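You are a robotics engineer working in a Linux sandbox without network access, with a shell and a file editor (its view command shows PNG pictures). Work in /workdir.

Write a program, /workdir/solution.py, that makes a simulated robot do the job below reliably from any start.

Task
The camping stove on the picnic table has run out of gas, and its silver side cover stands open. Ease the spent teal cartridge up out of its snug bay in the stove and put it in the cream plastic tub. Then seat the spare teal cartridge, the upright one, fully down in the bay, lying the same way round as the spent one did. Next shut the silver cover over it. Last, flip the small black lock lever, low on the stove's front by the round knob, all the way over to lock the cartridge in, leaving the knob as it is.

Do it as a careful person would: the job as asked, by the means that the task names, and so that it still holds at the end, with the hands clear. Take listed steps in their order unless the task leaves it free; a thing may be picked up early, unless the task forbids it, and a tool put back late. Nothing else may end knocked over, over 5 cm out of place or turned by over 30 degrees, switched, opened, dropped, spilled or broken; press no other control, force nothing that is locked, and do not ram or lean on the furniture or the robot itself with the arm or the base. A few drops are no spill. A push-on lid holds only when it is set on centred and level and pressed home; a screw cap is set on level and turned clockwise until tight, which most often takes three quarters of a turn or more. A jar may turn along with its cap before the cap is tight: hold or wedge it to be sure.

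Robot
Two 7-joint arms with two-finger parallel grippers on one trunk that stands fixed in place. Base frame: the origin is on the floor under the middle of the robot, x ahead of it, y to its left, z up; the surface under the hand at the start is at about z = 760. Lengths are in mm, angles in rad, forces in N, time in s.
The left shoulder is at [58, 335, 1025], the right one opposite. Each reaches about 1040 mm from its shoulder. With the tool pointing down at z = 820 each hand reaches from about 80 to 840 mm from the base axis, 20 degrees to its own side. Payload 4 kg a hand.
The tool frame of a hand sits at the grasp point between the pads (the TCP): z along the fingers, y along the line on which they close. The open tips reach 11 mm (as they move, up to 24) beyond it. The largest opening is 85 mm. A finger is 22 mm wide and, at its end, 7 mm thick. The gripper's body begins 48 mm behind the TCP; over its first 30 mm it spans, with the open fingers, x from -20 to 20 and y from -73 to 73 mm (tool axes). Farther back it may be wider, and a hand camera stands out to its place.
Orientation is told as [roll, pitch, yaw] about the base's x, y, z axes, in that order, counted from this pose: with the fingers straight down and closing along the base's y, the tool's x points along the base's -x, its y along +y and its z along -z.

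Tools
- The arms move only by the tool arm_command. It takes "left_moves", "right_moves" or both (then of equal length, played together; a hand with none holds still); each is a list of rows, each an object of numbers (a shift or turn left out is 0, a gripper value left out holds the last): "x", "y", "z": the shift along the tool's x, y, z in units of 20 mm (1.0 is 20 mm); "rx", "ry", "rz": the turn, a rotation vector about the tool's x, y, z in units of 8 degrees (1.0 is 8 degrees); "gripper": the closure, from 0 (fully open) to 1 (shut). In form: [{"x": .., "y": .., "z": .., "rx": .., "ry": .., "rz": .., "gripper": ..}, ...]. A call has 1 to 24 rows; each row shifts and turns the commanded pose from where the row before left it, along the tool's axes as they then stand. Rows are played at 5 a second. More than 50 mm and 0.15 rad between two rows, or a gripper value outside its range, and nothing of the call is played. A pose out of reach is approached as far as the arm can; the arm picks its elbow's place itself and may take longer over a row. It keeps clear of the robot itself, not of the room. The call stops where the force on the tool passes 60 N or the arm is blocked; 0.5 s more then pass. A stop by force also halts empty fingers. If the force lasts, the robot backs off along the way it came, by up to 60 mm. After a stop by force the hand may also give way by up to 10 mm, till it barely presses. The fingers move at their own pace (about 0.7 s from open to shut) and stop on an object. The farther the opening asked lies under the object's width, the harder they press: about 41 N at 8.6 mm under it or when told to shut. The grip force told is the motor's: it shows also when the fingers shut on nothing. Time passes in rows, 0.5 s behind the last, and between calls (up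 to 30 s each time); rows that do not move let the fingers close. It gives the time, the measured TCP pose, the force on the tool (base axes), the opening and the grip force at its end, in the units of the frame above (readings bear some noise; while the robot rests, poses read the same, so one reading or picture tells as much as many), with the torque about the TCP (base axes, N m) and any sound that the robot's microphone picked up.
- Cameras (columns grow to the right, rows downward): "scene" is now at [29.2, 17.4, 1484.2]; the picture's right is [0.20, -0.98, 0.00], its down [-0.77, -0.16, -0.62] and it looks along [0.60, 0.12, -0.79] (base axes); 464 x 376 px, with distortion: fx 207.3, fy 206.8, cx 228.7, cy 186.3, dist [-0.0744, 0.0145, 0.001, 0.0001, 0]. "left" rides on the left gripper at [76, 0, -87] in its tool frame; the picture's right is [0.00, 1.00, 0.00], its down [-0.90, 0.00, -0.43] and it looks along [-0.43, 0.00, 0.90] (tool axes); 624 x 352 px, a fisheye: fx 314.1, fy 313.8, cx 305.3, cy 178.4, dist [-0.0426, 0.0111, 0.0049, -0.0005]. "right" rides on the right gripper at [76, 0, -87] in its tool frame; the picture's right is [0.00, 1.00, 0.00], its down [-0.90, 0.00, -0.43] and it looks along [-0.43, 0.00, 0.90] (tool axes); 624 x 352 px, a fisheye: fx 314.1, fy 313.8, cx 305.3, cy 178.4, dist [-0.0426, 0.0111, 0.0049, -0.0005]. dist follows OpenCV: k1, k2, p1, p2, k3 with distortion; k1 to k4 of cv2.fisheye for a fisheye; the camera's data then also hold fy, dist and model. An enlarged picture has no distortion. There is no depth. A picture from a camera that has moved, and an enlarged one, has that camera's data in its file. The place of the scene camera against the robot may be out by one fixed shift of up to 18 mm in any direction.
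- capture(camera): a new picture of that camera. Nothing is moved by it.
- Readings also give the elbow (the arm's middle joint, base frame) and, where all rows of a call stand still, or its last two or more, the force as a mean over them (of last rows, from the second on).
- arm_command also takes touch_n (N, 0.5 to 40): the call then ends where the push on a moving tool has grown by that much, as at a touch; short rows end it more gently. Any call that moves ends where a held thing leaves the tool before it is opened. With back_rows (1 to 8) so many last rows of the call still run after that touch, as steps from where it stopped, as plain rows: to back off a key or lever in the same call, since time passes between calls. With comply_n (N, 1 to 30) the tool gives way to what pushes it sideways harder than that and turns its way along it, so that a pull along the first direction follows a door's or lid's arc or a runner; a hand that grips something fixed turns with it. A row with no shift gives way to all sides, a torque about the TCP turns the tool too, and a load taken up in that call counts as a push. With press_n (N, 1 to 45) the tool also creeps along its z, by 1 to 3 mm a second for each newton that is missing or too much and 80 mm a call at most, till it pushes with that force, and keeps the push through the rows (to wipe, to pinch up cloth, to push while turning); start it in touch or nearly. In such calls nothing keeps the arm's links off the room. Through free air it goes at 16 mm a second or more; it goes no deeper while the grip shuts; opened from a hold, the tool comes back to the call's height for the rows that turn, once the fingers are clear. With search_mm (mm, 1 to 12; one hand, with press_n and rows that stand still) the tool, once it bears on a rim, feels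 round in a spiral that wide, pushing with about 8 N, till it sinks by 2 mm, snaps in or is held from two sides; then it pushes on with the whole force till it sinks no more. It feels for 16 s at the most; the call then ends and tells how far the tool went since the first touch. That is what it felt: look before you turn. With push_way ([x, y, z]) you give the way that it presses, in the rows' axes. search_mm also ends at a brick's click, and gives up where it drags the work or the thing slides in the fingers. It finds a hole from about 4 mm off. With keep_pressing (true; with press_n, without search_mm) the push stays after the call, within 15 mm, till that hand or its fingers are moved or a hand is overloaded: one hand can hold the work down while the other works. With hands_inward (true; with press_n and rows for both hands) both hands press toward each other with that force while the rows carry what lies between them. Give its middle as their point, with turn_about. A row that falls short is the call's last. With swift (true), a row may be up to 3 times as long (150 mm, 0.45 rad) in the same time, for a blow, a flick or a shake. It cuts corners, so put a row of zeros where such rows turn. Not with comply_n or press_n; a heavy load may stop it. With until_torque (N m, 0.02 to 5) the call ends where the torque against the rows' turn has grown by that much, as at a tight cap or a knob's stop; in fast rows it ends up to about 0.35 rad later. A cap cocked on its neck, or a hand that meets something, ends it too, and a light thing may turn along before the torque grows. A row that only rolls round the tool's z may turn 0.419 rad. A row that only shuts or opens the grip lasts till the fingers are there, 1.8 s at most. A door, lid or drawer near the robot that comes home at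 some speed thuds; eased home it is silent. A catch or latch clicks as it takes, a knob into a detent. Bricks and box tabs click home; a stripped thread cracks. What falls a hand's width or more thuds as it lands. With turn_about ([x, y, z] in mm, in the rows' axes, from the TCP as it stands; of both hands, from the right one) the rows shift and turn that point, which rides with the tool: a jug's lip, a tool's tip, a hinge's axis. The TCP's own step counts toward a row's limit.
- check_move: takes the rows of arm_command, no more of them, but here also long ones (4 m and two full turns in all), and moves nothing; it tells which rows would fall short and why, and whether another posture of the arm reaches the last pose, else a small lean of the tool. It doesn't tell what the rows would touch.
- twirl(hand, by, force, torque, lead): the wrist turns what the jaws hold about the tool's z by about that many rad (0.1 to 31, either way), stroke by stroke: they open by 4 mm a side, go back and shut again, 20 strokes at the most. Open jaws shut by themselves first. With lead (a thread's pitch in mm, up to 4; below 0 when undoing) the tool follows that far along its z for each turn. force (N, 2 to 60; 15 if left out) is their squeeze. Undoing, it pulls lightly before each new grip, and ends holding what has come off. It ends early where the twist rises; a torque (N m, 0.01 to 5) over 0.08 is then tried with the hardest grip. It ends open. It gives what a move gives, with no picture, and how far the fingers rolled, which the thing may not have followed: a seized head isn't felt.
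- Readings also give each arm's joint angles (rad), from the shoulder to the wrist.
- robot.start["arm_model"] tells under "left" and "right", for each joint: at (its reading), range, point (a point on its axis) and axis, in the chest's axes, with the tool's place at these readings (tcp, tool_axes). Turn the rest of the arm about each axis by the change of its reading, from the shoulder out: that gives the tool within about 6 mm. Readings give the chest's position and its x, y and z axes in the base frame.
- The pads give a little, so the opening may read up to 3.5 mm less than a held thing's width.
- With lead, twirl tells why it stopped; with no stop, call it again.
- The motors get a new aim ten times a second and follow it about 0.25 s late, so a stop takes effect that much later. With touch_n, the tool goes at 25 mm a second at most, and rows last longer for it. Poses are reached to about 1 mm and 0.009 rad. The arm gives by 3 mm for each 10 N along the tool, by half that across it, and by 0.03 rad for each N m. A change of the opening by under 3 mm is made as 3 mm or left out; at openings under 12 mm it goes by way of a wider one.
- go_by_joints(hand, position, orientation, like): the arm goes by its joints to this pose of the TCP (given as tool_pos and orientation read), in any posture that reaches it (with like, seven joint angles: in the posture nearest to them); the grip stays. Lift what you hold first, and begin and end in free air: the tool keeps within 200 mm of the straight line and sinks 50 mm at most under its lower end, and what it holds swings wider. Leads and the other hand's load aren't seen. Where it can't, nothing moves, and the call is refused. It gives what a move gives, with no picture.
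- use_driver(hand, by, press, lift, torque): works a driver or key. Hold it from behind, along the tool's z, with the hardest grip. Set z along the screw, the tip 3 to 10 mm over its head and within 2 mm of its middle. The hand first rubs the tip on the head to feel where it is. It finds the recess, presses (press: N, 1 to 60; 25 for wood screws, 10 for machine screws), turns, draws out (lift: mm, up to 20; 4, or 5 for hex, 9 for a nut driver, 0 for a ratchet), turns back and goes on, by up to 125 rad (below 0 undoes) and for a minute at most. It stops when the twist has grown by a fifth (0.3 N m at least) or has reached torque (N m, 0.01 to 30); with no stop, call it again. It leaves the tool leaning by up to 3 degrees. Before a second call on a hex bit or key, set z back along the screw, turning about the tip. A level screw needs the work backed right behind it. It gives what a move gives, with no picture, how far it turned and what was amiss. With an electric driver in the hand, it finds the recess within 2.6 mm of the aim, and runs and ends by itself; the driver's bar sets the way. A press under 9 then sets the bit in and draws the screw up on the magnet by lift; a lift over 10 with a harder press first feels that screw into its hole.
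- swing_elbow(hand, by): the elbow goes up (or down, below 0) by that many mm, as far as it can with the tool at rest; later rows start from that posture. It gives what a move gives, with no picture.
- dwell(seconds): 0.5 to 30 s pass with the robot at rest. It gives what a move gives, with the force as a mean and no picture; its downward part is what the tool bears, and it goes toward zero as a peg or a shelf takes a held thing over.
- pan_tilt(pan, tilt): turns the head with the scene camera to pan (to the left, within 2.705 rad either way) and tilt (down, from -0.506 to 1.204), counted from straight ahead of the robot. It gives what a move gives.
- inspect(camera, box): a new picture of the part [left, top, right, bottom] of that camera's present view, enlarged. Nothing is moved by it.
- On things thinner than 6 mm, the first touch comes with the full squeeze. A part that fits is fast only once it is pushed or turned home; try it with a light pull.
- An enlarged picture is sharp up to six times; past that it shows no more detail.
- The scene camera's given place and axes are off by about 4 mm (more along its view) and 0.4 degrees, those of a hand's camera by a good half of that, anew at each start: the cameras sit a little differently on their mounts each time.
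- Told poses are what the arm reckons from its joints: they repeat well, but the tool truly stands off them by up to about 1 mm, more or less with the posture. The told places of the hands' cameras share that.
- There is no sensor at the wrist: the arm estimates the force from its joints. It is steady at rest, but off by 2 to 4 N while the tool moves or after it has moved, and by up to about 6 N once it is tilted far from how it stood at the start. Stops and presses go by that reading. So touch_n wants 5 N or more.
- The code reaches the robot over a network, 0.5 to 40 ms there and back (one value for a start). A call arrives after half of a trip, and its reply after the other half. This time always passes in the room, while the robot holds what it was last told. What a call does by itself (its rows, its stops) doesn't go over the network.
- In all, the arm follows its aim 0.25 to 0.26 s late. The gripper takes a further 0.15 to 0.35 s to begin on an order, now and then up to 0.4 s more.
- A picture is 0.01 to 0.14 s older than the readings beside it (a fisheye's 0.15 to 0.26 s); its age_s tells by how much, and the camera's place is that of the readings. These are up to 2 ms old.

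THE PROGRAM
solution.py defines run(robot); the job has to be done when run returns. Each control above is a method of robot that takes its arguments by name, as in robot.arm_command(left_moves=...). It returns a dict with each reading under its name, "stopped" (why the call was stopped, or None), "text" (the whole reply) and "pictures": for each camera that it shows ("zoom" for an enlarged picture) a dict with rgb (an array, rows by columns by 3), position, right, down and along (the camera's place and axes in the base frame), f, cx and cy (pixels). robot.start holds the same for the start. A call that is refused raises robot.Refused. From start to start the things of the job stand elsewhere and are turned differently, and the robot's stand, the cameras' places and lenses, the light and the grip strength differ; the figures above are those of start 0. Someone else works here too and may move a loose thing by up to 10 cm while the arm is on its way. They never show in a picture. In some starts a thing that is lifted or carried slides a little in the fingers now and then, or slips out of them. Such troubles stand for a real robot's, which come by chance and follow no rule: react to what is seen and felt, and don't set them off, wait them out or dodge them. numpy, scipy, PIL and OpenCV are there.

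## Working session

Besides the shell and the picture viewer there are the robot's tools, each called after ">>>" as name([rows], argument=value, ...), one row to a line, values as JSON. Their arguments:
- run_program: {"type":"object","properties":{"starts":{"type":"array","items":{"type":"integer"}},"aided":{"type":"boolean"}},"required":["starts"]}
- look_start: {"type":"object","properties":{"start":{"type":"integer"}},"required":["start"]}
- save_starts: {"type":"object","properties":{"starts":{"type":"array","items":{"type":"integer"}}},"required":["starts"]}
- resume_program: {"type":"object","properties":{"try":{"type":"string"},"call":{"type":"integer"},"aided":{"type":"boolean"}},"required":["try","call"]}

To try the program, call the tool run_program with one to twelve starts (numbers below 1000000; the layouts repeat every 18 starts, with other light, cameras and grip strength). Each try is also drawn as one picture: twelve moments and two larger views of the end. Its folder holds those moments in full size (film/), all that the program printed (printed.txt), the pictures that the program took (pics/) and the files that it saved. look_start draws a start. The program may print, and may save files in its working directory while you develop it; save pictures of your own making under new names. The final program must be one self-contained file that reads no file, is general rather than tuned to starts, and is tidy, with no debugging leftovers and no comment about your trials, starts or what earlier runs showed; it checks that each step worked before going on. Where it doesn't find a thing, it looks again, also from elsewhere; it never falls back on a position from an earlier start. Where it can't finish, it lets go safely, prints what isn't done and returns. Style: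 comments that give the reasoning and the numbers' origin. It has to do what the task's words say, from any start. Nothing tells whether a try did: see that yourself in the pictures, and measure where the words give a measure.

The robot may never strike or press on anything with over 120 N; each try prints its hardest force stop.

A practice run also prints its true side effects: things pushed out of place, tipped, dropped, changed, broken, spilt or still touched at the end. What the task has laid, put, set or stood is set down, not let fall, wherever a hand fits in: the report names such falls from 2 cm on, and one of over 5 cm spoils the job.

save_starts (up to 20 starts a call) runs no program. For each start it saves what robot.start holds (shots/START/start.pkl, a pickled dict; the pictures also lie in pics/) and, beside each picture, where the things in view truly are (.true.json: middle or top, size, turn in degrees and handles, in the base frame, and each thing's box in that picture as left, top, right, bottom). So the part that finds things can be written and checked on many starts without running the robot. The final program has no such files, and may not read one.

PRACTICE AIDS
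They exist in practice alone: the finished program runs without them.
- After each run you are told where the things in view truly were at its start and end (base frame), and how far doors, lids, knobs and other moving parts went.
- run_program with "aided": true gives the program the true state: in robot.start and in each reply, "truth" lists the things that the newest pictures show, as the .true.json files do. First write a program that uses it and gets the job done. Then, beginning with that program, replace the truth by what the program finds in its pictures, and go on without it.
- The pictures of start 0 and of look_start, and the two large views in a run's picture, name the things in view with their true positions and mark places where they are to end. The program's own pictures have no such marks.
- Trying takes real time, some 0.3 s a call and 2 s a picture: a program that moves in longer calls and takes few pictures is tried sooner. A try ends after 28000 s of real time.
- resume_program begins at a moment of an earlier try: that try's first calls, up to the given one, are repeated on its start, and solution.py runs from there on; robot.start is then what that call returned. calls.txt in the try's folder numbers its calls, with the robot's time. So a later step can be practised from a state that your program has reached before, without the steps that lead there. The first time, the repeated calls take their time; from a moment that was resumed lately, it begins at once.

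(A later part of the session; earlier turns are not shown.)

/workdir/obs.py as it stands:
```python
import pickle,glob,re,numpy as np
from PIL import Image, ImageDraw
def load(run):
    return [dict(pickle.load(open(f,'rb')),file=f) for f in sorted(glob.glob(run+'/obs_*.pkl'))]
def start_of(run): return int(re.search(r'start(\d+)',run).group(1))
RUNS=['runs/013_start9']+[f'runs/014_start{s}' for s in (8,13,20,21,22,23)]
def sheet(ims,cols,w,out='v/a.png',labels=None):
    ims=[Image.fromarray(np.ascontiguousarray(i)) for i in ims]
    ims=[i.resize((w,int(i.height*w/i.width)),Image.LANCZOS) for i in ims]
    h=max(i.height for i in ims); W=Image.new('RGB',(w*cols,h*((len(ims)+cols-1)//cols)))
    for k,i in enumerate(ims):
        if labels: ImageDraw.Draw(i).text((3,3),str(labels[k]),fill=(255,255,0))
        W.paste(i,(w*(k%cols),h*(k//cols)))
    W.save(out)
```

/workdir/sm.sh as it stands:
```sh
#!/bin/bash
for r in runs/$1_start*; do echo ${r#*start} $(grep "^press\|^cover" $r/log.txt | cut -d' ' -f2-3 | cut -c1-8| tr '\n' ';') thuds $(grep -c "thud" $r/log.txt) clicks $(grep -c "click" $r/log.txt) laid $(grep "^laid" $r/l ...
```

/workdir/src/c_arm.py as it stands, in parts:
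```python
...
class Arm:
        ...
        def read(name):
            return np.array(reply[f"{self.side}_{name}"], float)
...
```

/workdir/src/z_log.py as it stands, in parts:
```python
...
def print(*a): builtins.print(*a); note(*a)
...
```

>>> run_program(starts=[124,125,126,127,128,129,130,131,132,133,134,135])

```text
start 124: the program ran to its end; ended at 222 s after 119 calls; force stops 0; side effects: none; picture: runs/034_start124/film.png
truly, at the start (base frame, mm): butane cartridge middle [554.0, -13.0, 809.0], turned -90.0 degrees; mixing tub middle [549.0, 407.0, 823.0], turned 38.0 degrees; butane cartridge middle [744.0, 434.0, 851.0], turned 173.0 degrees; cartridge bay top [557.0, -8.0, 776.0], turned -90.0 degrees; cartridge cover middle [558.0, -97.0, 847.0], turned to 115.0 degrees (shut 0.0, open 115.0); cartridge lock lever middle [389.0, 31.0, 802.0], turned to 0.0 degrees (shut 0.0, open 50.0); stove knob middle [394.0, -15.0, 816.0], turned to 0.0 degrees (shut 0.0, open 160.0); butane stove middle [543.0, 112.0, 807.0], turned -90.0 degrees
truly, at the end (base frame, mm): butane cartridge middle [547.0, 406.0, 855.0], turned -8.0 degrees; mixing tub middle [549.0, 407.0, 823.0], turned 38.0 degrees; butane cartridge middle [537.0, -3.0, 809.0], turned 90.0 degrees; cartridge cover middle [558.0, -7.0, 846.0], turned to -0.0 degrees (shut 0.0, open 115.0); cartridge lock lever middle [389.0, 31.0, 790.0], turned to 50.0 degrees (shut 0.0, open 50.0)
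truly, parts that move: cartridge cover turns from 0 (shut) to 115 (open) degrees: 115 at the start, -0 to 115 on the way, -0 at the end; cartridge lock lever turns from 0 (shut) to 50 (open) degrees: 0 at the start, 0 to 50 on the way, 50 at the end; stove knob turns from 0 (shut) to 160 (open) degrees: 0 at the start, 0 to 0 on the way, 0 at the end; cartridge clamp slides from 0 (shut) to 43 (open) mm: 0 at the start, 0 to 43 on the way, 43 at the end
Done.

start 125: the program ran to its end; ended at 220 s after 120 calls; force stops 0; side effects: none; picture: runs/034_start125/film.png
truly, at the start (base frame, mm): butane cartridge middle [504.0, -74.0, 809.0], turned -90.0 degrees; mixing tub middle [548.0, 490.0, 823.0], turned -95.0 degrees; butane cartridge middle [736.0, 369.0, 851.0], turned 95.0 degrees; cartridge bay top [507.0, -69.0, 776.0], turned -90.0 degrees; cartridge cover middle [508.0, -158.0, 847.0], turned to 115.0 degrees (shut 0.0, open 115.0); cartridge lock lever middle [339.0, -30.0, 802.0], turned to 0.0 degrees (shut 0.0, open 50.0); stove knob middle [344.0, -76.0, 816.0], turned to 0.0 degrees (shut 0.0, open 160.0); cartridge clamp middle [622.0, -69.0, 816.0], slid to 0.0 (shut 0.0, open 43.0); butane stove middle [493.0, 51.0, 807.0], turned -90.0 degrees; pot lid middle [775.0, 152.0, 927.0], turned -135.0 degrees
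truly, at the end (base frame, mm): butane cartridge middle [544.0, 487.0, 855.0], turned 3.0 degrees; mixing tub middle [548.0, 490.0, 823.0], turned -95.0 degrees; butane cartridge middle [486.0, -70.0, 809.0], turned -90.0 degrees; cartridge bay top [507.0, -69.0, 776.0], turned -90.0 degrees; cartridge cover middle [508.0, -68.0, 846.0], turned to -0.0 degrees (shut 0.0, open 115.0); cartridge lock lever middle [339.0, -30.0, 790.0], turned to 50.0 degrees (shut 0.0, open 50.0)
truly, parts that move: cartridge cover turns from 0 (shut) to 115 (open) degrees: 115 at the start, -0 to 115 on the way, -0 at the end; cartridge lock lever turns from 0 (shut) to 50 (open) degrees: 0 at the start, 0 to 50 on the way, 50 at the end; stove knob turns from 0 (shut) to 160 (open) degrees: 0 at the start, 0 to 0 on the way, 0 at the end; cartridge clamp slides from 0 (shut) to 43 (open) mm: 0 at the start, 0 to 43 on the way, 43 at the end
Done.

start 126: the program ran to its end; ended at 230 s after 120 calls; force stops 0; side effects: none; picture: runs/034_start126/film.png
truly, at the start (base frame, mm): butane cartridge middle [554.0, -49.0, 809.0], turned -90.0 degrees; mixing tub middle [573.0, 467.0, 823.0], turned 89.0 degrees; butane cartridge middle [770.0, 422.0, 851.0], turned -70.0 degrees; cartridge bay top [557.0, -44.0, 776.0], turned -90.0 degrees; cartridge cover middle [558.0, -133.0, 847.0], turned to 115.0 degrees (shut 0.0, open 115.0); cartridge lock lever middle [389.0, -5.0, 802.0], turned to 0.0 degrees (shut 0.0, open 50.0); stove knob middle [394.0, -51.0, 816.0], turned to 0.0 degrees (shut 0.0, open 160.0); butane stove middle [543.0, 76.0, 807.0], turned -90.0 degrees
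truly, at the end (base frame, mm): butane cartridge middle [571.0, 464.0, 855.0], turned 38.0 degrees; mixing tub middle [573.0, 467.0, 823.0], turned 89.0 degrees; butane cartridge middle [536.0, -44.0, 809.0], turned 90.0 degrees; cartridge cover middle [558.0, -43.0, 846.0], turned to -0.0 degrees (shut 0.0, open 115.0); cartridge lock lever middle [389.0, -5.0, 790.0], turned to 50.0 degrees (shut 0.0, open 50.0)
truly, parts that move: cartridge cover turns from 0 (shut) to 115 (open) degrees: 115 at the start, -0 to 115 on the way, -0 at the end; cartridge lock lever turns from 0 (shut) to 50 (open) degrees: 0 at the start, 0 to 50 on the way, 50 at the end; stove knob turns from 0 (shut) to 160 (open) degrees: 0 at the start, 0 to 0 on the way, 0 at the end; cartridge clamp slides from 0 (shut) to 43 (open) mm: 0 at the start, 0 to 43 on the way, 43 at the end
Done.

start 127: the program ran to its end; ended at 220 s after 118 calls; force stops 0; side effects: none; picture: runs/034_start127/film.png
truly, at the start (base frame, mm): butane cartridge middle [504.0, -141.0, 809.0], turned -90.0 degrees; mixing tub middle [446.0, 455.0, 823.0], turned -119.0 degrees; butane cartridge middle [692.0, 353.0, 851.0], turned -128.0 degrees; cartridge bay top [507.0, -136.0, 776.0], turned -90.0 degrees; cartridge cover middle [508.0, -225.0, 847.0], turned to 115.0 degrees (shut 0.0, open 115.0); cartridge lock lever middle [339.0, -97.0, 802.0], turned to 0.0 degrees (shut 0.0, open 50.0); stove knob middle [344.0, -143.0, 816.0], turned to 0.0 degrees (shut 0.0, open 160.0); cartridge clamp middle [622.0, -136.0, 816.0], slid to 0.0 (shut 0.0, open 43.0); butane stove middle [493.0, -16.0, 807.0], turned -90.0 degrees; pot lid middle [775.0, 85.0, 927.0], turned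 -135.0 degrees
truly, at the end (base frame, mm): butane cartridge middle [447.0, 460.0, 855.0], turned -12.0 degrees; mixing tub middle [446.0, 455.0, 823.0], turned -119.0 degrees; butane cartridge middle [487.0, -134.0, 809.0], turned 90.0 degrees; cartridge bay top [507.0, -136.0, 776.0], turned -90.0 degrees; cartridge cover middle [508.0, -135.0, 846.0], turned to -0.0 degrees (shut 0.0, open 115.0); cartridge lock lever middle [339.0, -97.0, 790.0], turned to 50.0 degrees (shut 0.0, open 50.0)
truly, parts that move: cartridge cover turns from 0 (shut) to 115 (open) degrees: 115 at the start, -0 to 115 on the way, -0 at the end; cartridge lock lever turns from 0 (shut) to 50 (open) degrees: 0 at the start, 0 to 50 on the way, 50 at the end; stove knob turns from 0 (shut) to 160 (open) degrees: 0 at the start, 0 to 0 on the way, 0 at the end; cartridge clamp slides from 0 (shut) to 43 (open) mm: 0 at the start, 0 to 43 on the way, 43 at the end
Done.

start 128: the program ran to its end; ended at 218 s after 121 calls; force stops 0; side effects: none; picture: runs/034_start128/film.png
truly, at the start (base frame, mm): butane cartridge middle [519.0, -191.0, 809.0], turned -90.0 degrees; mixing tub middle [553.0, 364.0, 823.0], turned 125.0 degrees; butane cartridge middle [748.0, 236.0, 851.0], turned 99.0 degrees; cartridge bay top [522.0, -186.0, 776.0], turned -90.0 degrees; cartridge cover middle [523.0, -275.0, 847.0], turned to 115.0 degrees (shut 0.0, open 115.0); cartridge lock lever middle [354.0, -147.0, 802.0], turned to 0.0 degrees (shut 0.0, open 50.0); stove knob middle [359.0, -193.0, 816.0], turned to 0.0 degrees (shut 0.0, open 160.0); cartridge clamp middle [637.0, -186.0, 816.0], slid to 0.0 (shut 0.0, open 43.0); butane stove middle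 [508.0, -66.0, 807.0], turned -90.0 degrees; pot lid middle [790.0, 35.0, 927.0], turned -135.0 degrees
truly, at the end (base frame, mm): butane cartridge middle [552.0, 364.0, 855.0], turned -26.0 degrees; mixing tub middle [553.0, 364.0, 823.0], turned 125.0 degrees; butane cartridge middle [502.0, -189.0, 809.0], turned -90.0 degrees; cartridge cover middle [523.0, -185.0, 846.0], turned to -0.0 degrees (shut 0.0, open 115.0); cartridge lock lever middle [354.0, -147.0, 790.0], turned to 50.0 degrees (shut 0.0, open 50.0)
truly, parts that move: cartridge cover turns from 0 (shut) to 115 (open) degrees: 115 at the start, -0 to 115 on the way, -0 at the end; cartridge lock lever turns from 0 (shut) to 50 (open) degrees: 0 at the start, 0 to 50 on the way, 50 at the end; stove knob turns from 0 (shut) to 160 (open) degrees: 0 at the start, 0 to 0 on the way, 0 at the end; cartridge clamp slides from 0 (shut) to 43 (open) mm: 0 at the start, 0 to 43 on the way, 43 at the end
Done.

start 129: the program ran to its end; ended at 220 s after 120 calls; force stops 0; side effects: none; picture: runs/034_start129/film.png
truly, at the start (base frame, mm): butane cartridge middle [454.0, -194.0, 809.0], turned -90.0 degrees; mixing tub middle [500.0, 493.0, 823.0], turned -138.0 degrees; butane cartridge middle [670.0, 304.0, 851.0], turned -38.0 degrees; cartridge bay top [457.0, -189.0, 776.0], turned -90.0 degrees; cartridge cover middle [458.0, -278.0, 847.0], turned to 115.0 degrees (shut 0.0, open 115.0); cartridge lock lever middle [289.0, -150.0, 802.0], turned to 0.0 degrees (shut 0.0, open 50.0); stove knob middle [294.0, -196.0, 816.0], turned to 0.0 degrees (shut 0.0, open 160.0); cartridge clamp middle [572.0, -189.0, 816.0], slid to 0.0 (shut 0.0, open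 43.0); butane stove middle [443.0, -69.0, 807.0], turned -90.0 degrees; pot lid middle [725.0, 32.0, 927.0], turned -135.0 degrees; camp pot middle [725.0, 32.0, 835.0], turned -45.0 degrees
truly, at the end (base frame, mm): butane cartridge middle [499.0, 495.0, 855.0], turned -9.0 degrees; mixing tub middle [500.0, 493.0, 823.0], turned -138.0 degrees; butane cartridge middle [437.0, -190.0, 809.0], turned -90.0 degrees; cartridge bay top [457.0, -189.0, 776.0], turned -90.0 degrees; cartridge cover middle [458.0, -188.0, 846.0], turned to -0.0 degrees (shut 0.0, open 115.0); cartridge lock lever middle [289.0, -150.0, 790.0], turned to 50.0 degrees (shut 0.0, open 50.0)
truly, parts that move: cartridge cover turns from 0 (shut) to 115 (open) degrees: 115 at the start, -0 to 115 on the way, -0 at the end; cartridge lock lever turns from 0 (shut) to 50 (open) degrees: 0 at the start, 0 to 50 on the way, 50 at the end; stove knob turns from 0 (shut) to 160 (open) degrees: 0 at the start, 0 to 0 on the way, 0 at the end; cartridge clamp slides from 0 (shut) to 43 (open) mm: 0 at the start, 0 to 43 on the way, 43 at the end
Done.

start 130: the program ran to its end; ended at 218 s after 118 calls; force stops 0; side effects: none; picture: runs/034_start130/film.png
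truly, at the start (base frame, mm): butane cartridge middle [554.0, -127.0, 809.0], turned -90.0 degrees; mixing tub middle [543.0, 408.0, 823.0], turned -110.0 degrees; butane cartridge middle [749.0, 302.0, 851.0], turned 18.0 degrees; cartridge bay top [557.0, -122.0, 776.0], turned -90.0 degrees; cartridge cover middle [558.0, -211.0, 847.0], turned to 115.0 degrees (shut 0.0, open 115.0); cartridge lock lever middle [389.0, -83.0, 802.0], turned to 0.0 degrees (shut 0.0, open 50.0); stove knob middle [394.0, -129.0, 816.0], turned to 0.0 degrees (shut 0.0, open 160.0); butane stove middle [543.0, -2.0, 807.0], turned -90.0 degrees; cartridge clamp middle [672.0, -122.0, 816.0], slid to 0.0 (shut 0.0, open 43.0)
truly, at the end (base frame, mm): butane cartridge middle [544.0, 411.0, 855.0], turned -12.0 degrees; mixing tub middle [543.0, 408.0, 823.0], turned -110.0 degrees; butane cartridge middle [537.0, -126.0, 809.0], turned -90.0 degrees; cartridge cover middle [558.0, -121.0, 846.0], turned to -0.0 degrees (shut 0.0, open 115.0); cartridge lock lever middle [389.0, -83.0, 790.0], turned to 50.0 degrees (shut 0.0, open 50.0)
truly, parts that move: cartridge cover turns from 0 (shut) to 115 (open) degrees: 115 at the start, -0 to 115 on the way, -0 at the end; cartridge lock lever turns from 0 (shut) to 50 (open) degrees: 0 at the start, 0 to 50 on the way, 50 at the end; stove knob turns from 0 (shut) to 160 (open) degrees: 0 at the start, 0 to 0 on the way, 0 at the end; cartridge clamp slides from 0 (shut) to 43 (open) mm: 0 at the start, 0 to 43 on the way, 43 at the end
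Done.

start 131: the program ran to its end; ended at 217 s after 119 calls; force stops 0; side effects: none; picture: runs/034_start131/film.png
truly, at the start (base frame, mm): butane cartridge middle [504.0, -122.0, 809.0], turned -90.0 degrees; mixing tub middle [492.0, 395.0, 823.0], turned -6.0 degrees; butane cartridge middle [712.0, 370.0, 851.0], turned -10.0 degrees; cartridge bay top [507.0, -117.0, 776.0], turned -90.0 degrees; cartridge cover middle [508.0, -206.0, 847.0], turned to 115.0 degrees (shut 0.0, open 115.0); cartridge lock lever middle [339.0, -78.0, 802.0], turned to 0.0 degrees (shut 0.0, open 50.0); stove knob middle [344.0, -124.0, 816.0], turned to 0.0 degrees (shut 0.0, open 160.0); cartridge clamp middle [622.0, -117.0, 816.0], slid to 0.0 (shut 0.0, open 43.0); butane stove middle [493.0, 3.0, 807.0], turned -90.0 degrees; pot lid middle [775.0, 104.0, 927.0], turned -135.0 degrees
truly, at the end (base frame, mm): butane cartridge middle [485.0, 392.0, 855.0], turned -26.0 degrees; mixing tub middle [492.0, 395.0, 823.0], turned -6.0 degrees; butane cartridge middle [487.0, -119.0, 809.0], turned -90.0 degrees; cartridge bay top [507.0, -117.0, 776.0], turned -90.0 degrees; cartridge cover middle [508.0, -116.0, 846.0], turned to -0.0 degrees (shut 0.0, open 115.0); cartridge lock lever middle [339.0, -78.0, 790.0], turned to 50.0 degrees (shut 0.0, open 50.0)
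truly, parts that move: cartridge cover turns from 0 (shut) to 115 (open) degrees: 115 at the start, -0 to 115 on the way, -0 at the end; cartridge lock lever turns from 0 (shut) to 50 (open) degrees: 0 at the start, 0 to 50 on the way, 50 at the end; stove knob turns from 0 (shut) to 160 (open) degrees: 0 at the start, 0 to 0 on the way, 0 at the end; cartridge clamp slides from 0 (shut) to 43 (open) mm: 0 at the start, 0 to 43 on the way, 43 at the end
Done.

start 132: the program ran to its end; ended at 217 s after 118 calls; force stops 0; side effects: none; picture: runs/034_start132/film.png
truly, at the start (base frame, mm): butane cartridge middle [504.0, -127.0, 809.0], turned -90.0 degrees; mixing tub middle [433.0, 353.0, 823.0], turned 52.0 degrees; butane cartridge middle [702.0, 325.0, 851.0], turned 94.0 degrees; cartridge cover middle [508.0, -211.0, 847.0], turned to 115.0 degrees (shut 0.0, open 115.0); cartridge lock lever middle [339.0, -83.0, 802.0], turned to 0.0 degrees (shut 0.0, open 50.0); stove knob middle [344.0, -129.0, 816.0], turned to 0.0 degrees (shut 0.0, open 160.0); cartridge clamp middle [622.0, -122.0, 816.0], slid to 0.0 (shut 0.0, open 43.0); butane stove middle [493.0, -2.0, 807.0], turned -90.0 degrees
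truly, at the end (base frame, mm): butane cartridge middle [433.0, 356.0, 855.0], turned -27.0 degrees; mixing tub middle [433.0, 353.0, 823.0], turned 52.0 degrees; butane cartridge middle [487.0, -122.0, 809.0], turned -90.0 degrees; cartridge bay top [507.0, -122.0, 776.0], turned -90.0 degrees; cartridge cover middle [508.0, -121.0, 846.0], turned to -0.0 degrees (shut 0.0, open 115.0); cartridge lock lever middle [339.0, -83.0, 790.0], turned to 50.0 degrees (shut 0.0, open 50.0)
truly, parts that move: cartridge cover turns from 0 (shut) to 115 (open) degrees: 115 at the start, -0 to 115 on the way, -0 at the end; cartridge lock lever turns from 0 (shut) to 50 (open) degrees: 0 at the start, 0 to 50 on the way, 50 at the end; stove knob turns from 0 (shut) to 160 (open) degrees: 0 at the start, 0 to 0 on the way, 0 at the end; cartridge clamp slides from 0 (shut) to 43 (open) mm: 0 at the start, 0 to 43 on the way, 43 at the end
Done.

start 133: the program ran to its end; ended at 222 s after 119 calls; force stops 0; side effects: none; picture: runs/034_start133/film.png
truly, at the start (base frame, mm): butane cartridge middle [504.0, -53.0, 809.0], turned -90.0 degrees; mixing tub middle [458.0, 379.0, 823.0], turned 123.0 degrees; butane cartridge middle [720.0, 418.0, 851.0], turned -70.0 degrees; cartridge bay top [507.0, -48.0, 776.0], turned -90.0 degrees; cartridge cover middle [508.0, -137.0, 847.0], turned to 115.0 degrees (shut 0.0, open 115.0); cartridge lock lever middle [339.0, -9.0, 802.0], turned to 0.0 degrees (shut 0.0, open 50.0); stove knob middle [344.0, -55.0, 816.0], turned to 0.0 degrees (shut 0.0, open 160.0); butane stove middle [493.0, 72.0, 807.0], turned -90.0 degrees; cartridge clamp middle [622.0, -48.0, 816.0], slid to 0.0 (shut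 0.0, open 43.0)
truly, at the end (base frame, mm): butane cartridge middle [457.0, 379.0, 855.0], turned -27.0 degrees; mixing tub middle [458.0, 379.0, 823.0], turned 123.0 degrees; butane cartridge middle [487.0, -54.0, 809.0], turned 90.0 degrees; cartridge cover middle [508.0, -47.0, 846.0], turned to -0.0 degrees (shut 0.0, open 115.0); cartridge lock lever middle [339.0, -9.0, 790.0], turned to 50.0 degrees (shut 0.0, open 50.0)
truly, parts that move: cartridge cover turns from 0 (shut) to 115 (open) degrees: 115 at the start, -0 to 115 on the way, -0 at the end; cartridge lock lever turns from 0 (shut) to 50 (open) degrees: 0 at the start, 0 to 50 on the way, 50 at the end; stove knob turns from 0 (shut) to 160 (open) degrees: 0 at the start, 0 to 0 on the way, 0 at the end; cartridge clamp slides from 0 (shut) to 43 (open) mm: 0 at the start, 0 to 43 on the way, 43 at the end
Done.

start 134: the program ran to its end; ended at 235 s after 121 calls; force stops 0; side effects: none; picture: runs/034_start134/film.png
truly, at the start (base frame, mm): butane cartridge middle [454.0, 42.0, 809.0], turned -90.0 degrees; mixing tub middle [400.0, 588.0, 823.0], turned -22.0 degrees; butane cartridge middle [670.0, 513.0, 851.0], turned -70.0 degrees; cartridge bay top [457.0, 47.0, 776.0], turned -90.0 degrees; cartridge cover middle [458.0, -42.0, 847.0], turned to 115.0 degrees (shut 0.0, open 115.0); cartridge lock lever middle [289.0, 86.0, 802.0], turned to 0.0 degrees (shut 0.0, open 50.0); stove knob middle [294.0, 40.0, 816.0], turned to 0.0 degrees (shut 0.0, open 160.0); cartridge clamp middle [572.0, 47.0, 816.0], slid to 0.0 (shut 0.0, open 43.0); butane stove middle [443.0, 167.0, 807.0], turned -90.0 degrees; pot lid middle [725.0, 268.0, 927.0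], turned -135.0 degrees
truly, at the end (base frame, mm): butane cartridge middle [400.0, 585.0, 855.0], turned 18.0 degrees; mixing tub middle [400.0, 588.0, 823.0], turned -22.0 degrees; butane cartridge middle [436.0, 48.0, 809.0], turned 90.0 degrees; cartridge cover middle [458.0, 48.0, 846.0], turned to -0.0 degrees (shut 0.0, open 115.0); cartridge lock lever middle [289.0, 86.0, 790.0], turned to 50.0 degrees (shut 0.0, open 50.0)
truly, parts that move: cartridge cover turns from 0 (shut) to 115 (open) degrees: 115 at the start, -0 to 115 on the way, -0 at the end; cartridge lock lever turns from 0 (shut) to 50 (open) degrees: 0 at the start, 0 to 50 on the way, 50 at the end; stove knob turns from 0 (shut) to 160 (open) degrees: 0 at the start, 0 to 0 on the way, 0 at the end; cartridge clamp slides from 0 (shut) to 43 (open) mm: 0 at the start, 0 to 43 on the way, 43 at the end
Done.

start 135: the program ran to its end; ended at 232 s after 121 calls; force stops 0; side effects: none; picture: runs/034_start135/film.png
truly, at the start (base frame, mm): butane cartridge middle [572.0, -191.0, 809.0], turned -90.0 degrees; mixing tub middle [625.0, 498.0, 823.0], turned 52.0 degrees; butane cartridge middle [767.0, 310.0, 851.0], turned 65.0 degrees; cartridge bay top [575.0, -186.0, 776.0], turned -90.0 degrees; cartridge cover middle [576.0, -275.0, 847.0], turned to 115.0 degrees (shut 0.0, open 115.0); cartridge lock lever middle [407.0, -147.0, 802.0], turned to 0.0 degrees (shut 0.0, open 50.0); stove knob middle [412.0, -193.0, 816.0], turned to 0.0 degrees (shut 0.0, open 160.0); butane stove middle [561.0, -66.0, 807.0], turned -90.0 degrees; cartridge clamp middle [690.0, -186.0, 816.0], slid to 0.0 (shut 0.0, open 43.0)
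truly, at the end (base frame, mm): butane cartridge middle [622.0, 493.0, 855.0], turned 18.0 degrees; mixing tub middle [625.0, 498.0, 823.0], turned 52.0 degrees; butane cartridge middle [555.0, -186.0, 809.0], turned -90.0 degrees; cartridge cover middle [576.0, -186.0, 846.0], turned to -0.0 degrees (shut 0.0, open 115.0); cartridge lock lever middle [407.0, -147.0, 790.0], turned to 50.0 degrees (shut 0.0, open 50.0)
truly, parts that move: cartridge cover turns from 0 (shut) to 115 (open) degrees: 115 at the start, -0 to 115 on the way, -0 at the end; cartridge lock lever turns from 0 (shut) to 50 (open) degrees: 0 at the start, 0 to 50 on the way, 50 at the end; stove knob turns from 0 (shut) to 160 (open) degrees: 0 at the start, 0 to 0 on the way, 0 at the end; cartridge clamp slides from 0 (shut) to 43 (open) mm: 0 at the start, 0 to 43 on the way, 43 at the end
Done.
```

```bash
cd /workdir; ./sm.sh 034; python3 - <<'E'
from obs import *
import re
ims=[]
for s in (124,125):
    r=f'runs/034_start{s}'; log=open(r+'/log.txt').read().split('\n')
    def before(tag,k):
        i=[i for i,l in enumerate(log) if l.startswith(tag)][k]
        n=[int(m.group(1)) for x in log[:i] if (m:=re.match(r'\s*#(\d+) (capture|inspect)',x))][-1]
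        return pickle.load(open(f'{r}/obs_{n:03d}.pkl','rb'))['pic']['rgb']
    ims+=[before('bay',0)[:,150:470],before('pick',-1)[:,150:470],before('bay',-1)[:,150:470]]
sheet(ims,3,480)
E
```

```text
124 15 -0.8;15 -0.8;[0.05] 1;15 -0.8; thuds 0 clicks 1 laid -1.7,822 lean 46/0.81 35/0.86 34/0.76 34/0.5
125 15 -1.5;15 -1.0;[-0.34] ;15 0.0; thuds 1 clicks 1 laid -2.6,822 lean 57/0.83 34/0.79 34/0.7 35/0.37
126 15 -1.5;15 -1.3;[-0.14] ;15 -0.4; thuds 0 clicks 1 laid -2.2,822 lean 74/0.76 37/0.9 37/0.88 35/0.51
127 15 -1.5;15 -1.3;[-0.21] ;15 -0.7; thuds 0 clicks 1 laid -2.4,825 lean 56/0.83 34/0.86 34/0.78 34/0.43
128 15 -1.3;15 -0.7;[-0.02] ;15 0.1; thuds 0 clicks 1 laid -1.0,822 lean 57/0.83 34/0.78 34/0.69 34/0.36
129 15 -1.5;15 -1.0;[-0.02] ;15 -0.5; thuds 0 clicks 1 laid -2.0,825 lean 45/0.81 35/0.73 35/0.71 35/0.46
130 15 -1.0;15 -0.5;[-0.33] ;15 0.2; thuds 0 clicks 1 laid -1.9,820 lean 47/0.83 40/0.88 40/0.82 38/0.5
131 15 -1.8;15 -1.3;[-0.15] ;15 -0.9; thuds 0 clicks 1 laid -1.6,820 lean 56/0.82 40/0.81 40/0.76 37/0.44
132 15 -1.6;15 -1.3;[-0.48] ;15 -0.2; thuds 0 clicks 1 laid -2.0,825 lean 70/0.84 34/0.81 34/0.7 33/0.38
133 15 -1.2;15 -1.4;[-0.44] ;15 -0.5; thuds 1 clicks 1 laid -1.7,823 lean 77/0.85 38/0.89 38/0.84 37/0.51
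134 15 -1.3;15 -1.2;[0.21] 1;15 -0.1; thuds 0 clicks 1 laid -1.9,820 lean 88/0.83 39/0.88 38/0.83 38/0.55
135 15 -1.5;15 -1.3;[-0.13] ;15 -0.1; thuds 0 clicks 1 laid -1.6,822 lean 66/0.86 35/0.74 35/0.74 34/0.48
```

View /workdir/v/a.png

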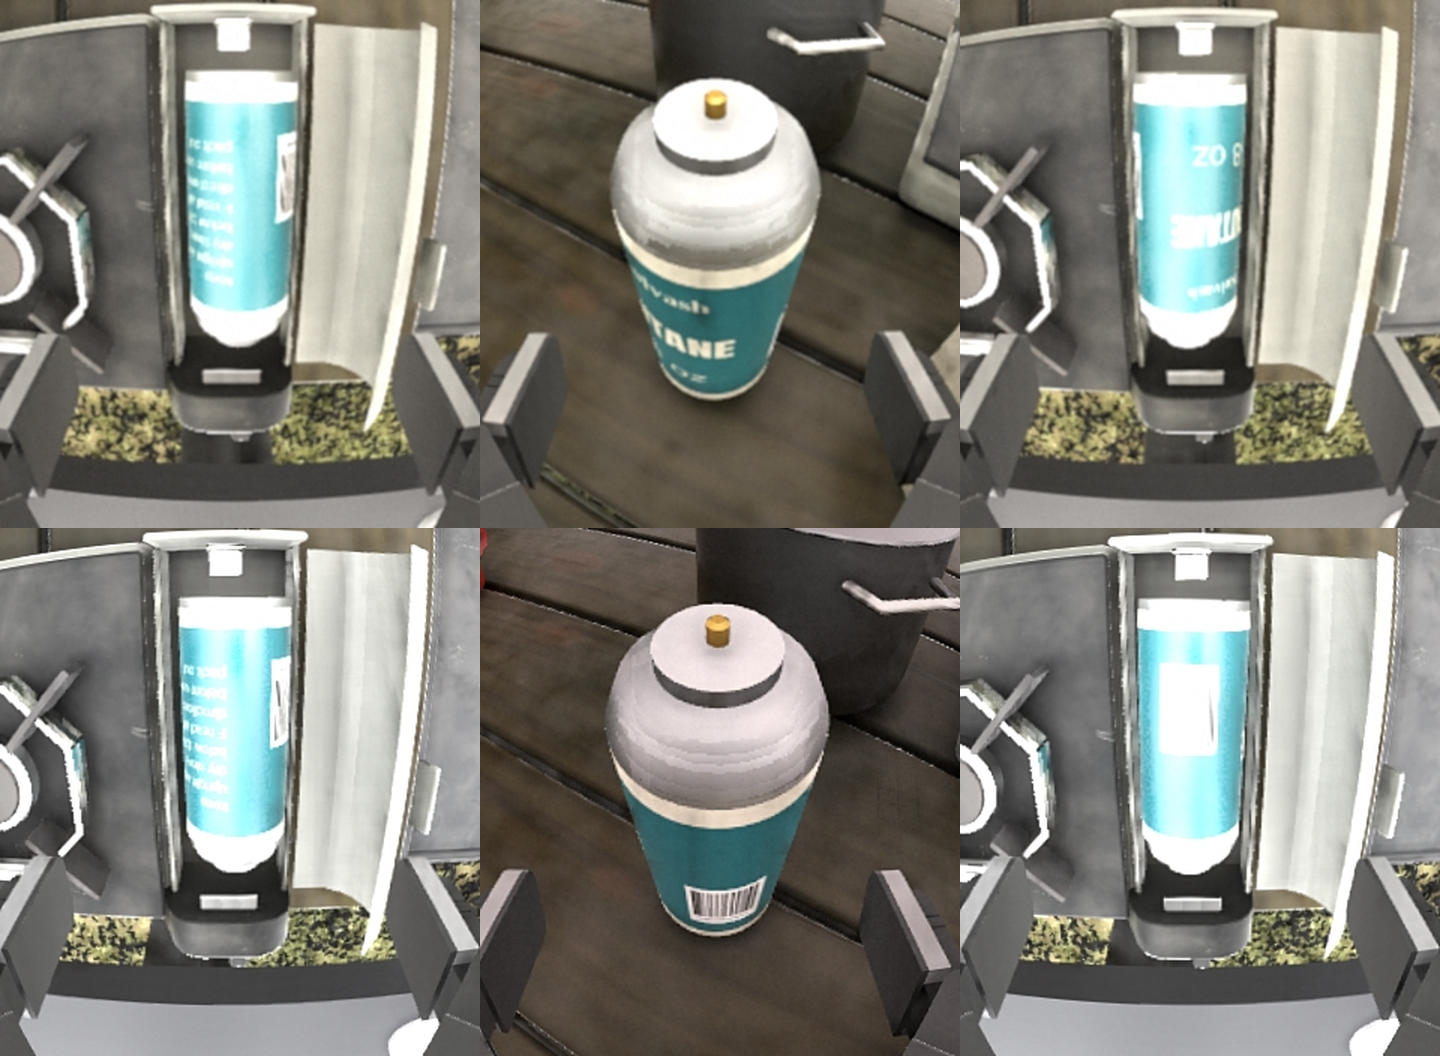

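```bash
cd /workdir; for s in 125 133; do grep -B3 -A1 thud runs/034_start$s/log.txt | cut -c1-110; done; grep -B3 -A1 "^press" runs/034_start124/log.txt | sed -n 7,12p | cut -c1-110
```

```text
  #100 171.3 arm r 492.1 -47.6 917.8 o 0 0 180 F 1.0 0.9 -0.3 gap 0.0 19
  #101 172.0 arm r 493.9 -45.5 905.7 o 0 0 180 F -0.1 1.7 -0.1 gap 0.0 18
  #102 177.4 arm r 494.0 -36.1 884.7 o 0 0 180 F -0.3 1.1 0.7 gap 0.0 19
  #103 181.9 arm r 494.3 -31.3 876.0 o 0 0 180 F 0.0 -0.3 0.3 gap 0.0 16 heard: thud  the force on the tool ch
press 15 -1.0 True [ 0.  -0.3  0.3]
  #99 172.1 arm r 493.7 -26.6 919.7 o 0 0 179 F 2.2 -0.2 -1.5 gap 0.0 25
  #100 172.8 arm r 495.9 -23.1 907.7 o 0 0 179 F 1.4 -1.7 0.1 gap 0.0 25
  #101 178.1 arm r 496.1 -13.5 886.2 o 0 0 179 F 0.2 -0.7 0.6 gap 0.0 25
  #102 183.0 arm r 495.3 -10.2 875.6 o 0 0 179 F 1.2 -3.1 1.6 gap 0.0 22 heard: thud  the force on the tool ch
press 15 -1.4 True [ 1.2 -3.1  1.6]
  #100 173.4 arm r 546.1 14.6 907.1 o 0 0 180 F 2.9 1.9 -0.1 gap 0.0 26
  #101 178.7 arm r 545.6 24.2 885.0 o 0 0 180 F 2.8 0.5 -0.6 gap 0.0 25
  #102 183.4 arm r 545.4 28.5 876.2 o 0 0 180 F 1.9 1.3 1.1 gap 0.0 25  the force on the tool changed by as mu
press 15 -0.8 True [1.9 1.3 1.1]
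  #103 184.9 arm r 547.7 28.5 941.9 o 0 0 180 F 2.1 0.5 0.6 gap 0.0 27
--
```

```bash
cd /workdir; python3 - <<'E'
import pickle,glob,numpy as np
from obs import *
rows=[]
for f in glob.glob('shots/*/start.pkl'):
    s=pickle.load(open(f,'rb'))
    for c,p in s['pictures'].items():
        g=p['rgb'].mean(2); rows.append((g.mean(),(g>250).mean(),c,f.split('/')[1]))
for c in ('scene','left','right'):
    r=sorted(x for x in rows if x[2]==c)
    print(c,len(r),[(round(a),round(b,2),s) for a,b,_,s in r[:2]+r[len(r)//2:len(r)//2+1]+r[-4:]])
print(glob.glob('runs/*start24'))
o=load(sorted(glob.glob('runs/*start24'))[-1])
o=[x for x in o if x['camera']=='right']
print(len(o),[x['file'][-7:-4] for x in o])
sel=o[:3]+o[-3:]
sheet([x['pic']['rgb'] for x in sel],3,560,labels=[x['file'][-7:-4] for x in sel])
E
r=$(ls -d runs/*start24 | tail -1); cat $r/printed.txt | head -20
```

```text
scene 98 [(74, np.float64(0.0), '42'), (76, np.float64(0.0), '94'), (95, np.float64(0.02), '28'), (116, np.float64(0.02), '50'), (117, np.float64(0.05), '48'), (126, np.float64(0.08), '17'), (127, np.float64(0.08), '75')]
left 98 [(75, np.float64(0.0), '70'), (85, np.float64(0.0), '27'), (108, np.float64(0.02), '68'), (128, np.float64(0.05), '48'), (130, np.float64(0.07), '79'), (130, np.float64(0.05), '45'), (133, np.float64(0.07), '34')]
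right 98 [(69, np.float64(0.0), '15'), (77, np.float64(0.0), '32'), (106, np.float64(0.03), '4'), (131, np.float64(0.05), '97'), (135, np.float64(0.06), '75'), (135, np.float64(0.05), '99'), (221, np.float64(0.4), '24')]
['runs/023_start24', 'runs/015_start24']
22 ['008', '012', '014', '016', '038', '044', '046', '068', '090', '135', '137', '141', '143', '146', '148', '151', '153', '156', '158', '161', '163', '166']
Setback: the left hand missed the cartridge.
Setback: the left arm finds no free way.
Setback: the cartridge slipped out of the right hand.
Setback: the cartridge slipped out of the right hand.
Setback: the stove is not in view.
Setback: the cartridge in the hand is not in view.
Setback: the cartridge in the hand is not in view.
Setback: the cartridge in the hand is not in view.
Setback: the cartridge in the hand is not in view.
Setback: the cartridge in the hand is not in view.
Setback: the cartridge in the hand is not in view.
Not done: seat the spare cartridge; shut the cover; flip the lock lever.
```

View /workdir/v/a.png

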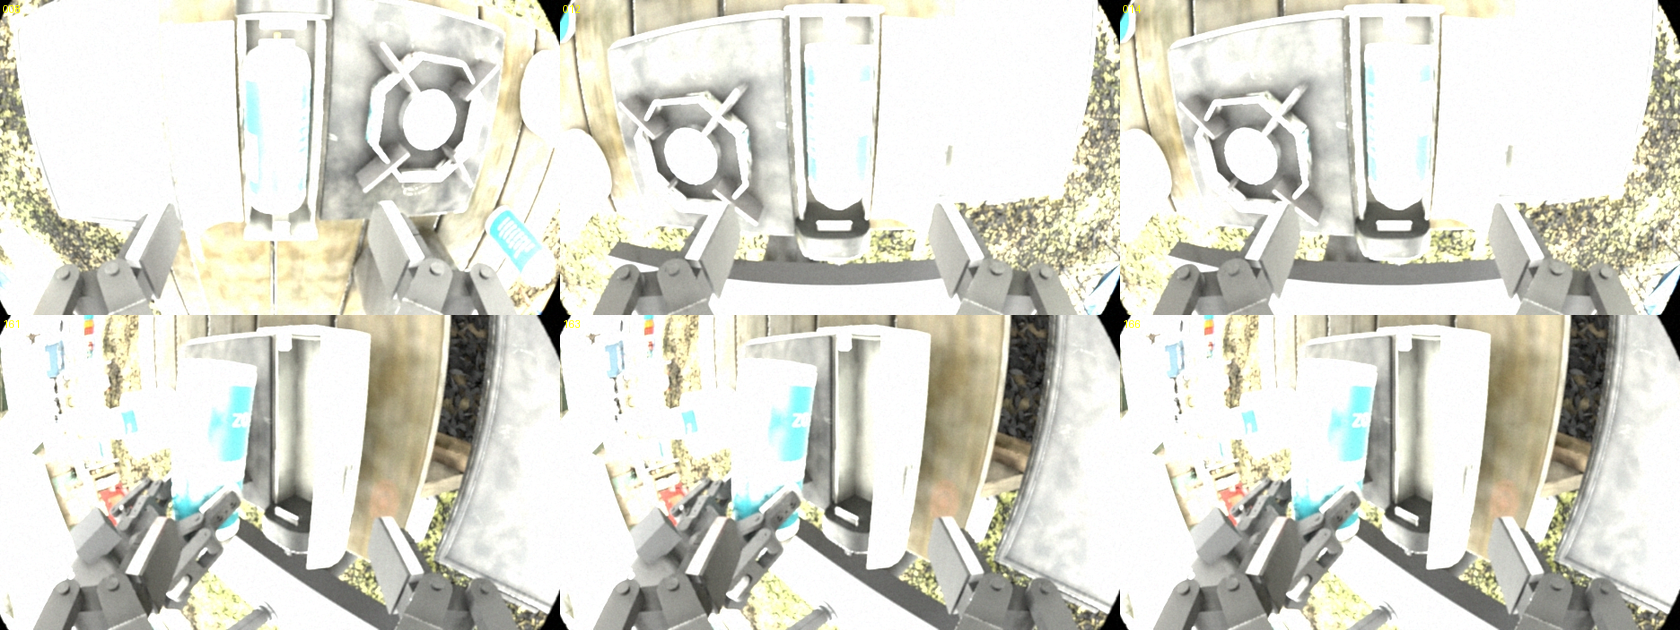

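```bash
cd /workdir && cat build.sh && wc -l src/*.py && cat src/a_base.py src/b_kin.py
```

```text
#!/bin/bash
# build.sh [dev]: dev keeps note() lines and adds the logger
cd /workdir
python3 - "$1" <<'P'
import sys,re
s='\n\n\n'.join(open(f'src/{n}.py').read().strip('\n') for n in ('a_base','b_kin','c_arm','d_view','e_find','f_job'))+'\n'
if sys.argv[1] in ('dev','drop','slid'): s+=open('src/z_log.py').read()+(open(f'src/z_{sys.argv[1]}.py').read() if sys.argv[1]!='dev' else '')
else: s=''.join(l for l in s.splitlines(True) if not l.lstrip().startswith('note('))
open('solution.py','w').write(s); compile(s,'solution.py','exec')
P
   57 src/a_base.py
  133 src/b_kin.py
  205 src/c_arm.py
  140 src/d_view.py
  244 src/e_find.py
  642 src/f_job.py
   24 src/z_drop.py
   48 src/z_log.py
   20 src/z_slid.py
 1513 total
"""Swap the gas cartridge of the camping stove, shut its cover and lock it."""
import math

import cv2
import numpy as np
from scipy import ndimage
from scipy.optimize import least_squares
from scipy.sparse.csgraph import dijkstra
from scipy.spatial.transform import Rotation

# ---------------------------------------------------------------------------
# Geometry helpers. A rotation is a matrix whose columns are the frame's axes.
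# ---------------------------------------------------------------------------
UP = np.array([0.0, 0.0, 1.0])
DOWNWARD = np.diag([-1.0, 1.0, -1.0])  # the tool at roll = pitch = yaw = 0
FACING = np.diag([1.0, -1.0, -1.0])    # turned half round, so that its camera faces the robot
TABLE_Z = 760.0                        # from the robot's description


class Setback(Exception):
    """A step did not work out; the text says why."""


def turn(axis, degrees):
    return Rotation.from_euler(axis, degrees, degrees=True).as_matrix()


def turn_about(axis, degrees):
    return Rotation.from_rotvec(np.radians(degrees) * unit(axis)).as_matrix()


def unit(v):
    v = np.asarray(v, float)
    return v / np.linalg.norm(v, axis=-1, keepdims=True)


def heading(degrees):
    return np.array([math.cos(math.radians(degrees)), math.sin(math.radians(degrees)), 0.0])


def tool_frame(x, z):
    """The tool's axes with its fingers along z and its camera on the side of x."""
    z = unit(z)
    y = unit(np.cross(z, x))
    return np.column_stack([np.cross(y, z), y, z])


def tip_reach(gap):
    """How far the tips stand beyond the TCP at this opening.

    The fingers swing on links: 57 mm ones, 40.6 degrees off the tool's axis
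    when open, give the stated 11 mm open and 24 mm shut.
    """
    spread = math.sin(math.radians(40.6)) - (85.0 - gap) / 2 / 57.0
    return 11.0 + 57.0 * (math.sqrt(1 - spread ** 2) - math.cos(math.radians(40.6)))


# ---------------------------------------------------------------------------
# Postures and clearance. The robot keeps clear of itself but not of the room,
# so every long move is first tried on a model of the arm made of balls.
# ---------------------------------------------------------------------------
# Balls (x, y, z, radius; tool frame) round the hand: the open fingers and the
# body as described, the hand camera, and the wide housing behind it.
HAND_BALLS = np.array([
    [0, 45, 2, 13], [0, -45, 2, 13], [0, 52, -25, 15], [0, -52, -25, 15],
    [0, 52, -60, 22], [0, -52, -60, 22], [0, 0, -66, 22], [0, 0, -112, 40],
    [82, 0, -97, 24], [56, 25, -155, 27], [56, -25, -155, 27],
    [0, 0, -165, 46], [0, 0, -215, 46], [0, 0, -265, 48], [0, 0, -310, 55]], float)
LINK_RADIUS = 55.0  # upper arm and forearm, with their joint housings


class Chain:
    """One arm's kinematics. All methods work on many postures at once."""

    def __init__(self, start, side):
        model = start["arm_model"][side]
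        chest, chest_axes = np.array(start["chest position"]), np.array(start["chest axes"])
        self.read_at = np.array(model["at"])
        self.low, self.high = np.array(model["range"]).T
        self.points = chest + np.array(model["point"] + [model["tcp"]]) @ chest_axes
        self.axes = unit(np.array(model["axis"]) @ chest_axes)
        self.tool = Rotation.from_matrix((np.array(model["tool_axes"]) @ chest_axes).T).as_matrix()
        # With all joints at zero the arm stands straight up, its axes in turn along z and y.
        points, axes, tool = (a[0] for a in self.forward(np.zeros((1, 7))))
        self.signs = np.sign([axes[i, 1 if i % 2 else 2] for i in range(7)])
        self.shoulder = np.append(points[0, :2], points[1, 2])
        self.upper, self.fore, self.hand = np.diff(points[[1, 3, 5, 7], 2])
        self.tool_at_zero = tool

    def forward(self, q):
        """A point on each joint's axis and the TCP, the joints' axes, the tool's axes."""
        spin = np.tile(np.eye(3), (len(q), 1, 1))
        points, axes = [np.tile(self.points[0], (len(q), 1))], []
        for i in range(7):
            axes.append(spin @ self.axes[i])
            spin = spin @ Rotation.from_rotvec(np.outer(q[:, i] - self.read_at[i], self.axes[i])).as_matrix()
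            points.append(points[-1] + spin @ (self.points[i + 1] - self.points[i]))
        return np.stack(points, 1), np.stack(axes, 1), spin @ self.tool

    def solve(self, q, position, axes):
        """The postures nearest to q that reach a pose, and which of them got there."""
        for _ in range(6):
            points, joint_axes, tool = self.forward(q)
            twist = Rotation.from_matrix(axes @ tool.transpose(0, 2, 1)).as_rotvec()
            error = np.hstack([(position - points[:, 7]) / self.hand, twist])
            swing = np.cross(joint_axes, points[:, 7:] - points[:, :7]) / self.hand
            jacobian = np.concatenate([swing, joint_axes], 2)
            square = jacobian.transpose(0, 2, 1) @ jacobian + 1e-3 * np.eye(6)
            q = q + np.clip((jacobian @ np.linalg.solve(square, error[..., None]))[..., 0], -0.3, 0.3)
        return q, np.linalg.norm(error, axis=1) < 0.005

    def postures(self, position, axes):
        """Rough postures for a pose: the elbow swung to either side, the wrist bent either way."""
        to_wrist = position - self.hand * axes[:, 2] - self.shoulder
        span = np.linalg.norm(to_wrist)
        along = (span ** 2 + self.upper ** 2 - self.fore ** 2) / (2 * span)
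        if abs(along) >= self.upper:
            return np.zeros((0, 7))
        line = to_wrist / span
        side = unit(np.cross(UP, line))
        found = []
        for swing in np.radians(np.arange(-75, 76, 15)):
            out = math.cos(swing) * np.cross(line, side) + math.sin(swing) * side
            to_elbow = along * line + math.sqrt(self.upper ** 2 - along ** 2) * out
            for bend in (1, -1):
                frame, q = np.eye(3), []
                for link, way in ((to_elbow, 1), (to_wrist - to_elbow, 1), (axes[:, 2], bend)):
                    x, y, z = frame.T @ link
                    q += [math.atan2(way * y, way * x), way * math.atan2(math.hypot(x, y), z)]
                    frame = frame @ Rotation.from_euler("ZY", q[-2:]).as_matrix()
                roll = frame.T @ axes @ self.tool_at_zero.T
                found.append(q + [math.atan2(roll[1, 0], roll[0, 0])])
        return np.array(found) * self.signs

    def slack(self, q):
        """How far (rad) each posture is from a joint's limit or a stretched elbow."""
        return np.minimum(np.minimum(q - self.low, self.high - q).min(1), q[:, 3] - 0.15)

    def balls(self, q, load):
        """Centres (postures x balls x 3) and radii of balls round the arm and its load."""
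        points, _, tool = self.forward(q)
        on_tool = np.vstack([HAND_BALLS, load])
        centres = [points[:, 7:] + on_tool[:, :3] @ tool.transpose(0, 2, 1)]
        for first, last, shares in ((1, 3, (0.6, 0.8)), (3, 5, (0.0, 0.2, 0.4, 0.6, 0.8))):
            centres += [(points[:, first] * (1 - s) + points[:, last] * s)[:, None] for s in shares]
        return np.concatenate(centres, 1), np.append(on_tool[:, 3], [LINK_RADIUS] * 7)


class Post:
    """An upright cylinder that is to be kept clear of."""

    def __init__(self, centre, radius, top):
        self.centre, self.radius, self.top = np.array(centre[:2], float), radius, top

    def distance(self, points):
        out = np.linalg.norm(points[..., :2] - self.centre, axis=-1) - self.radius
        return outside_by(np.stack([out, points[..., 2] - self.top], -1))


class Block:
    """A box that is to be kept clear of, from low to high in a frame of its own."""

    def __init__(self, low, high, origin=np.zeros(3), axes=np.eye(3)):
        self.low, self.high, self.origin, self.axes = np.array(low), np.array(high), origin, axes

    def distance(self, points):
        local = (points - self.origin) @ self.axes
        return outside_by(np.maximum(self.low - local, local - self.high))


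class Balls:
    """A can or the other arm, as something to keep clear of."""

    def __init__(self, centres, radii):
        self.centres, self.radii = centres, radii

    def distance(self, points):
        return (np.linalg.norm(points[..., None, :] - self.centres, axis=-1) - self.radii).min(-1)

    def hide(self, points, eye):
        """Which of these points lie behind the balls, as seen from eye."""
        rays = unit(points - eye)[:, None]
        return (np.linalg.norm(np.cross(rays, self.centres - eye), axis=-1) < self.radii).any(-1)


def outside_by(excess):
    """Signed distance to a solid, from how far a point is beyond each of its faces."""
    return np.linalg.norm(np.maximum(excess, 0), axis=-1) + np.minimum(excess.max(-1), 0)
```

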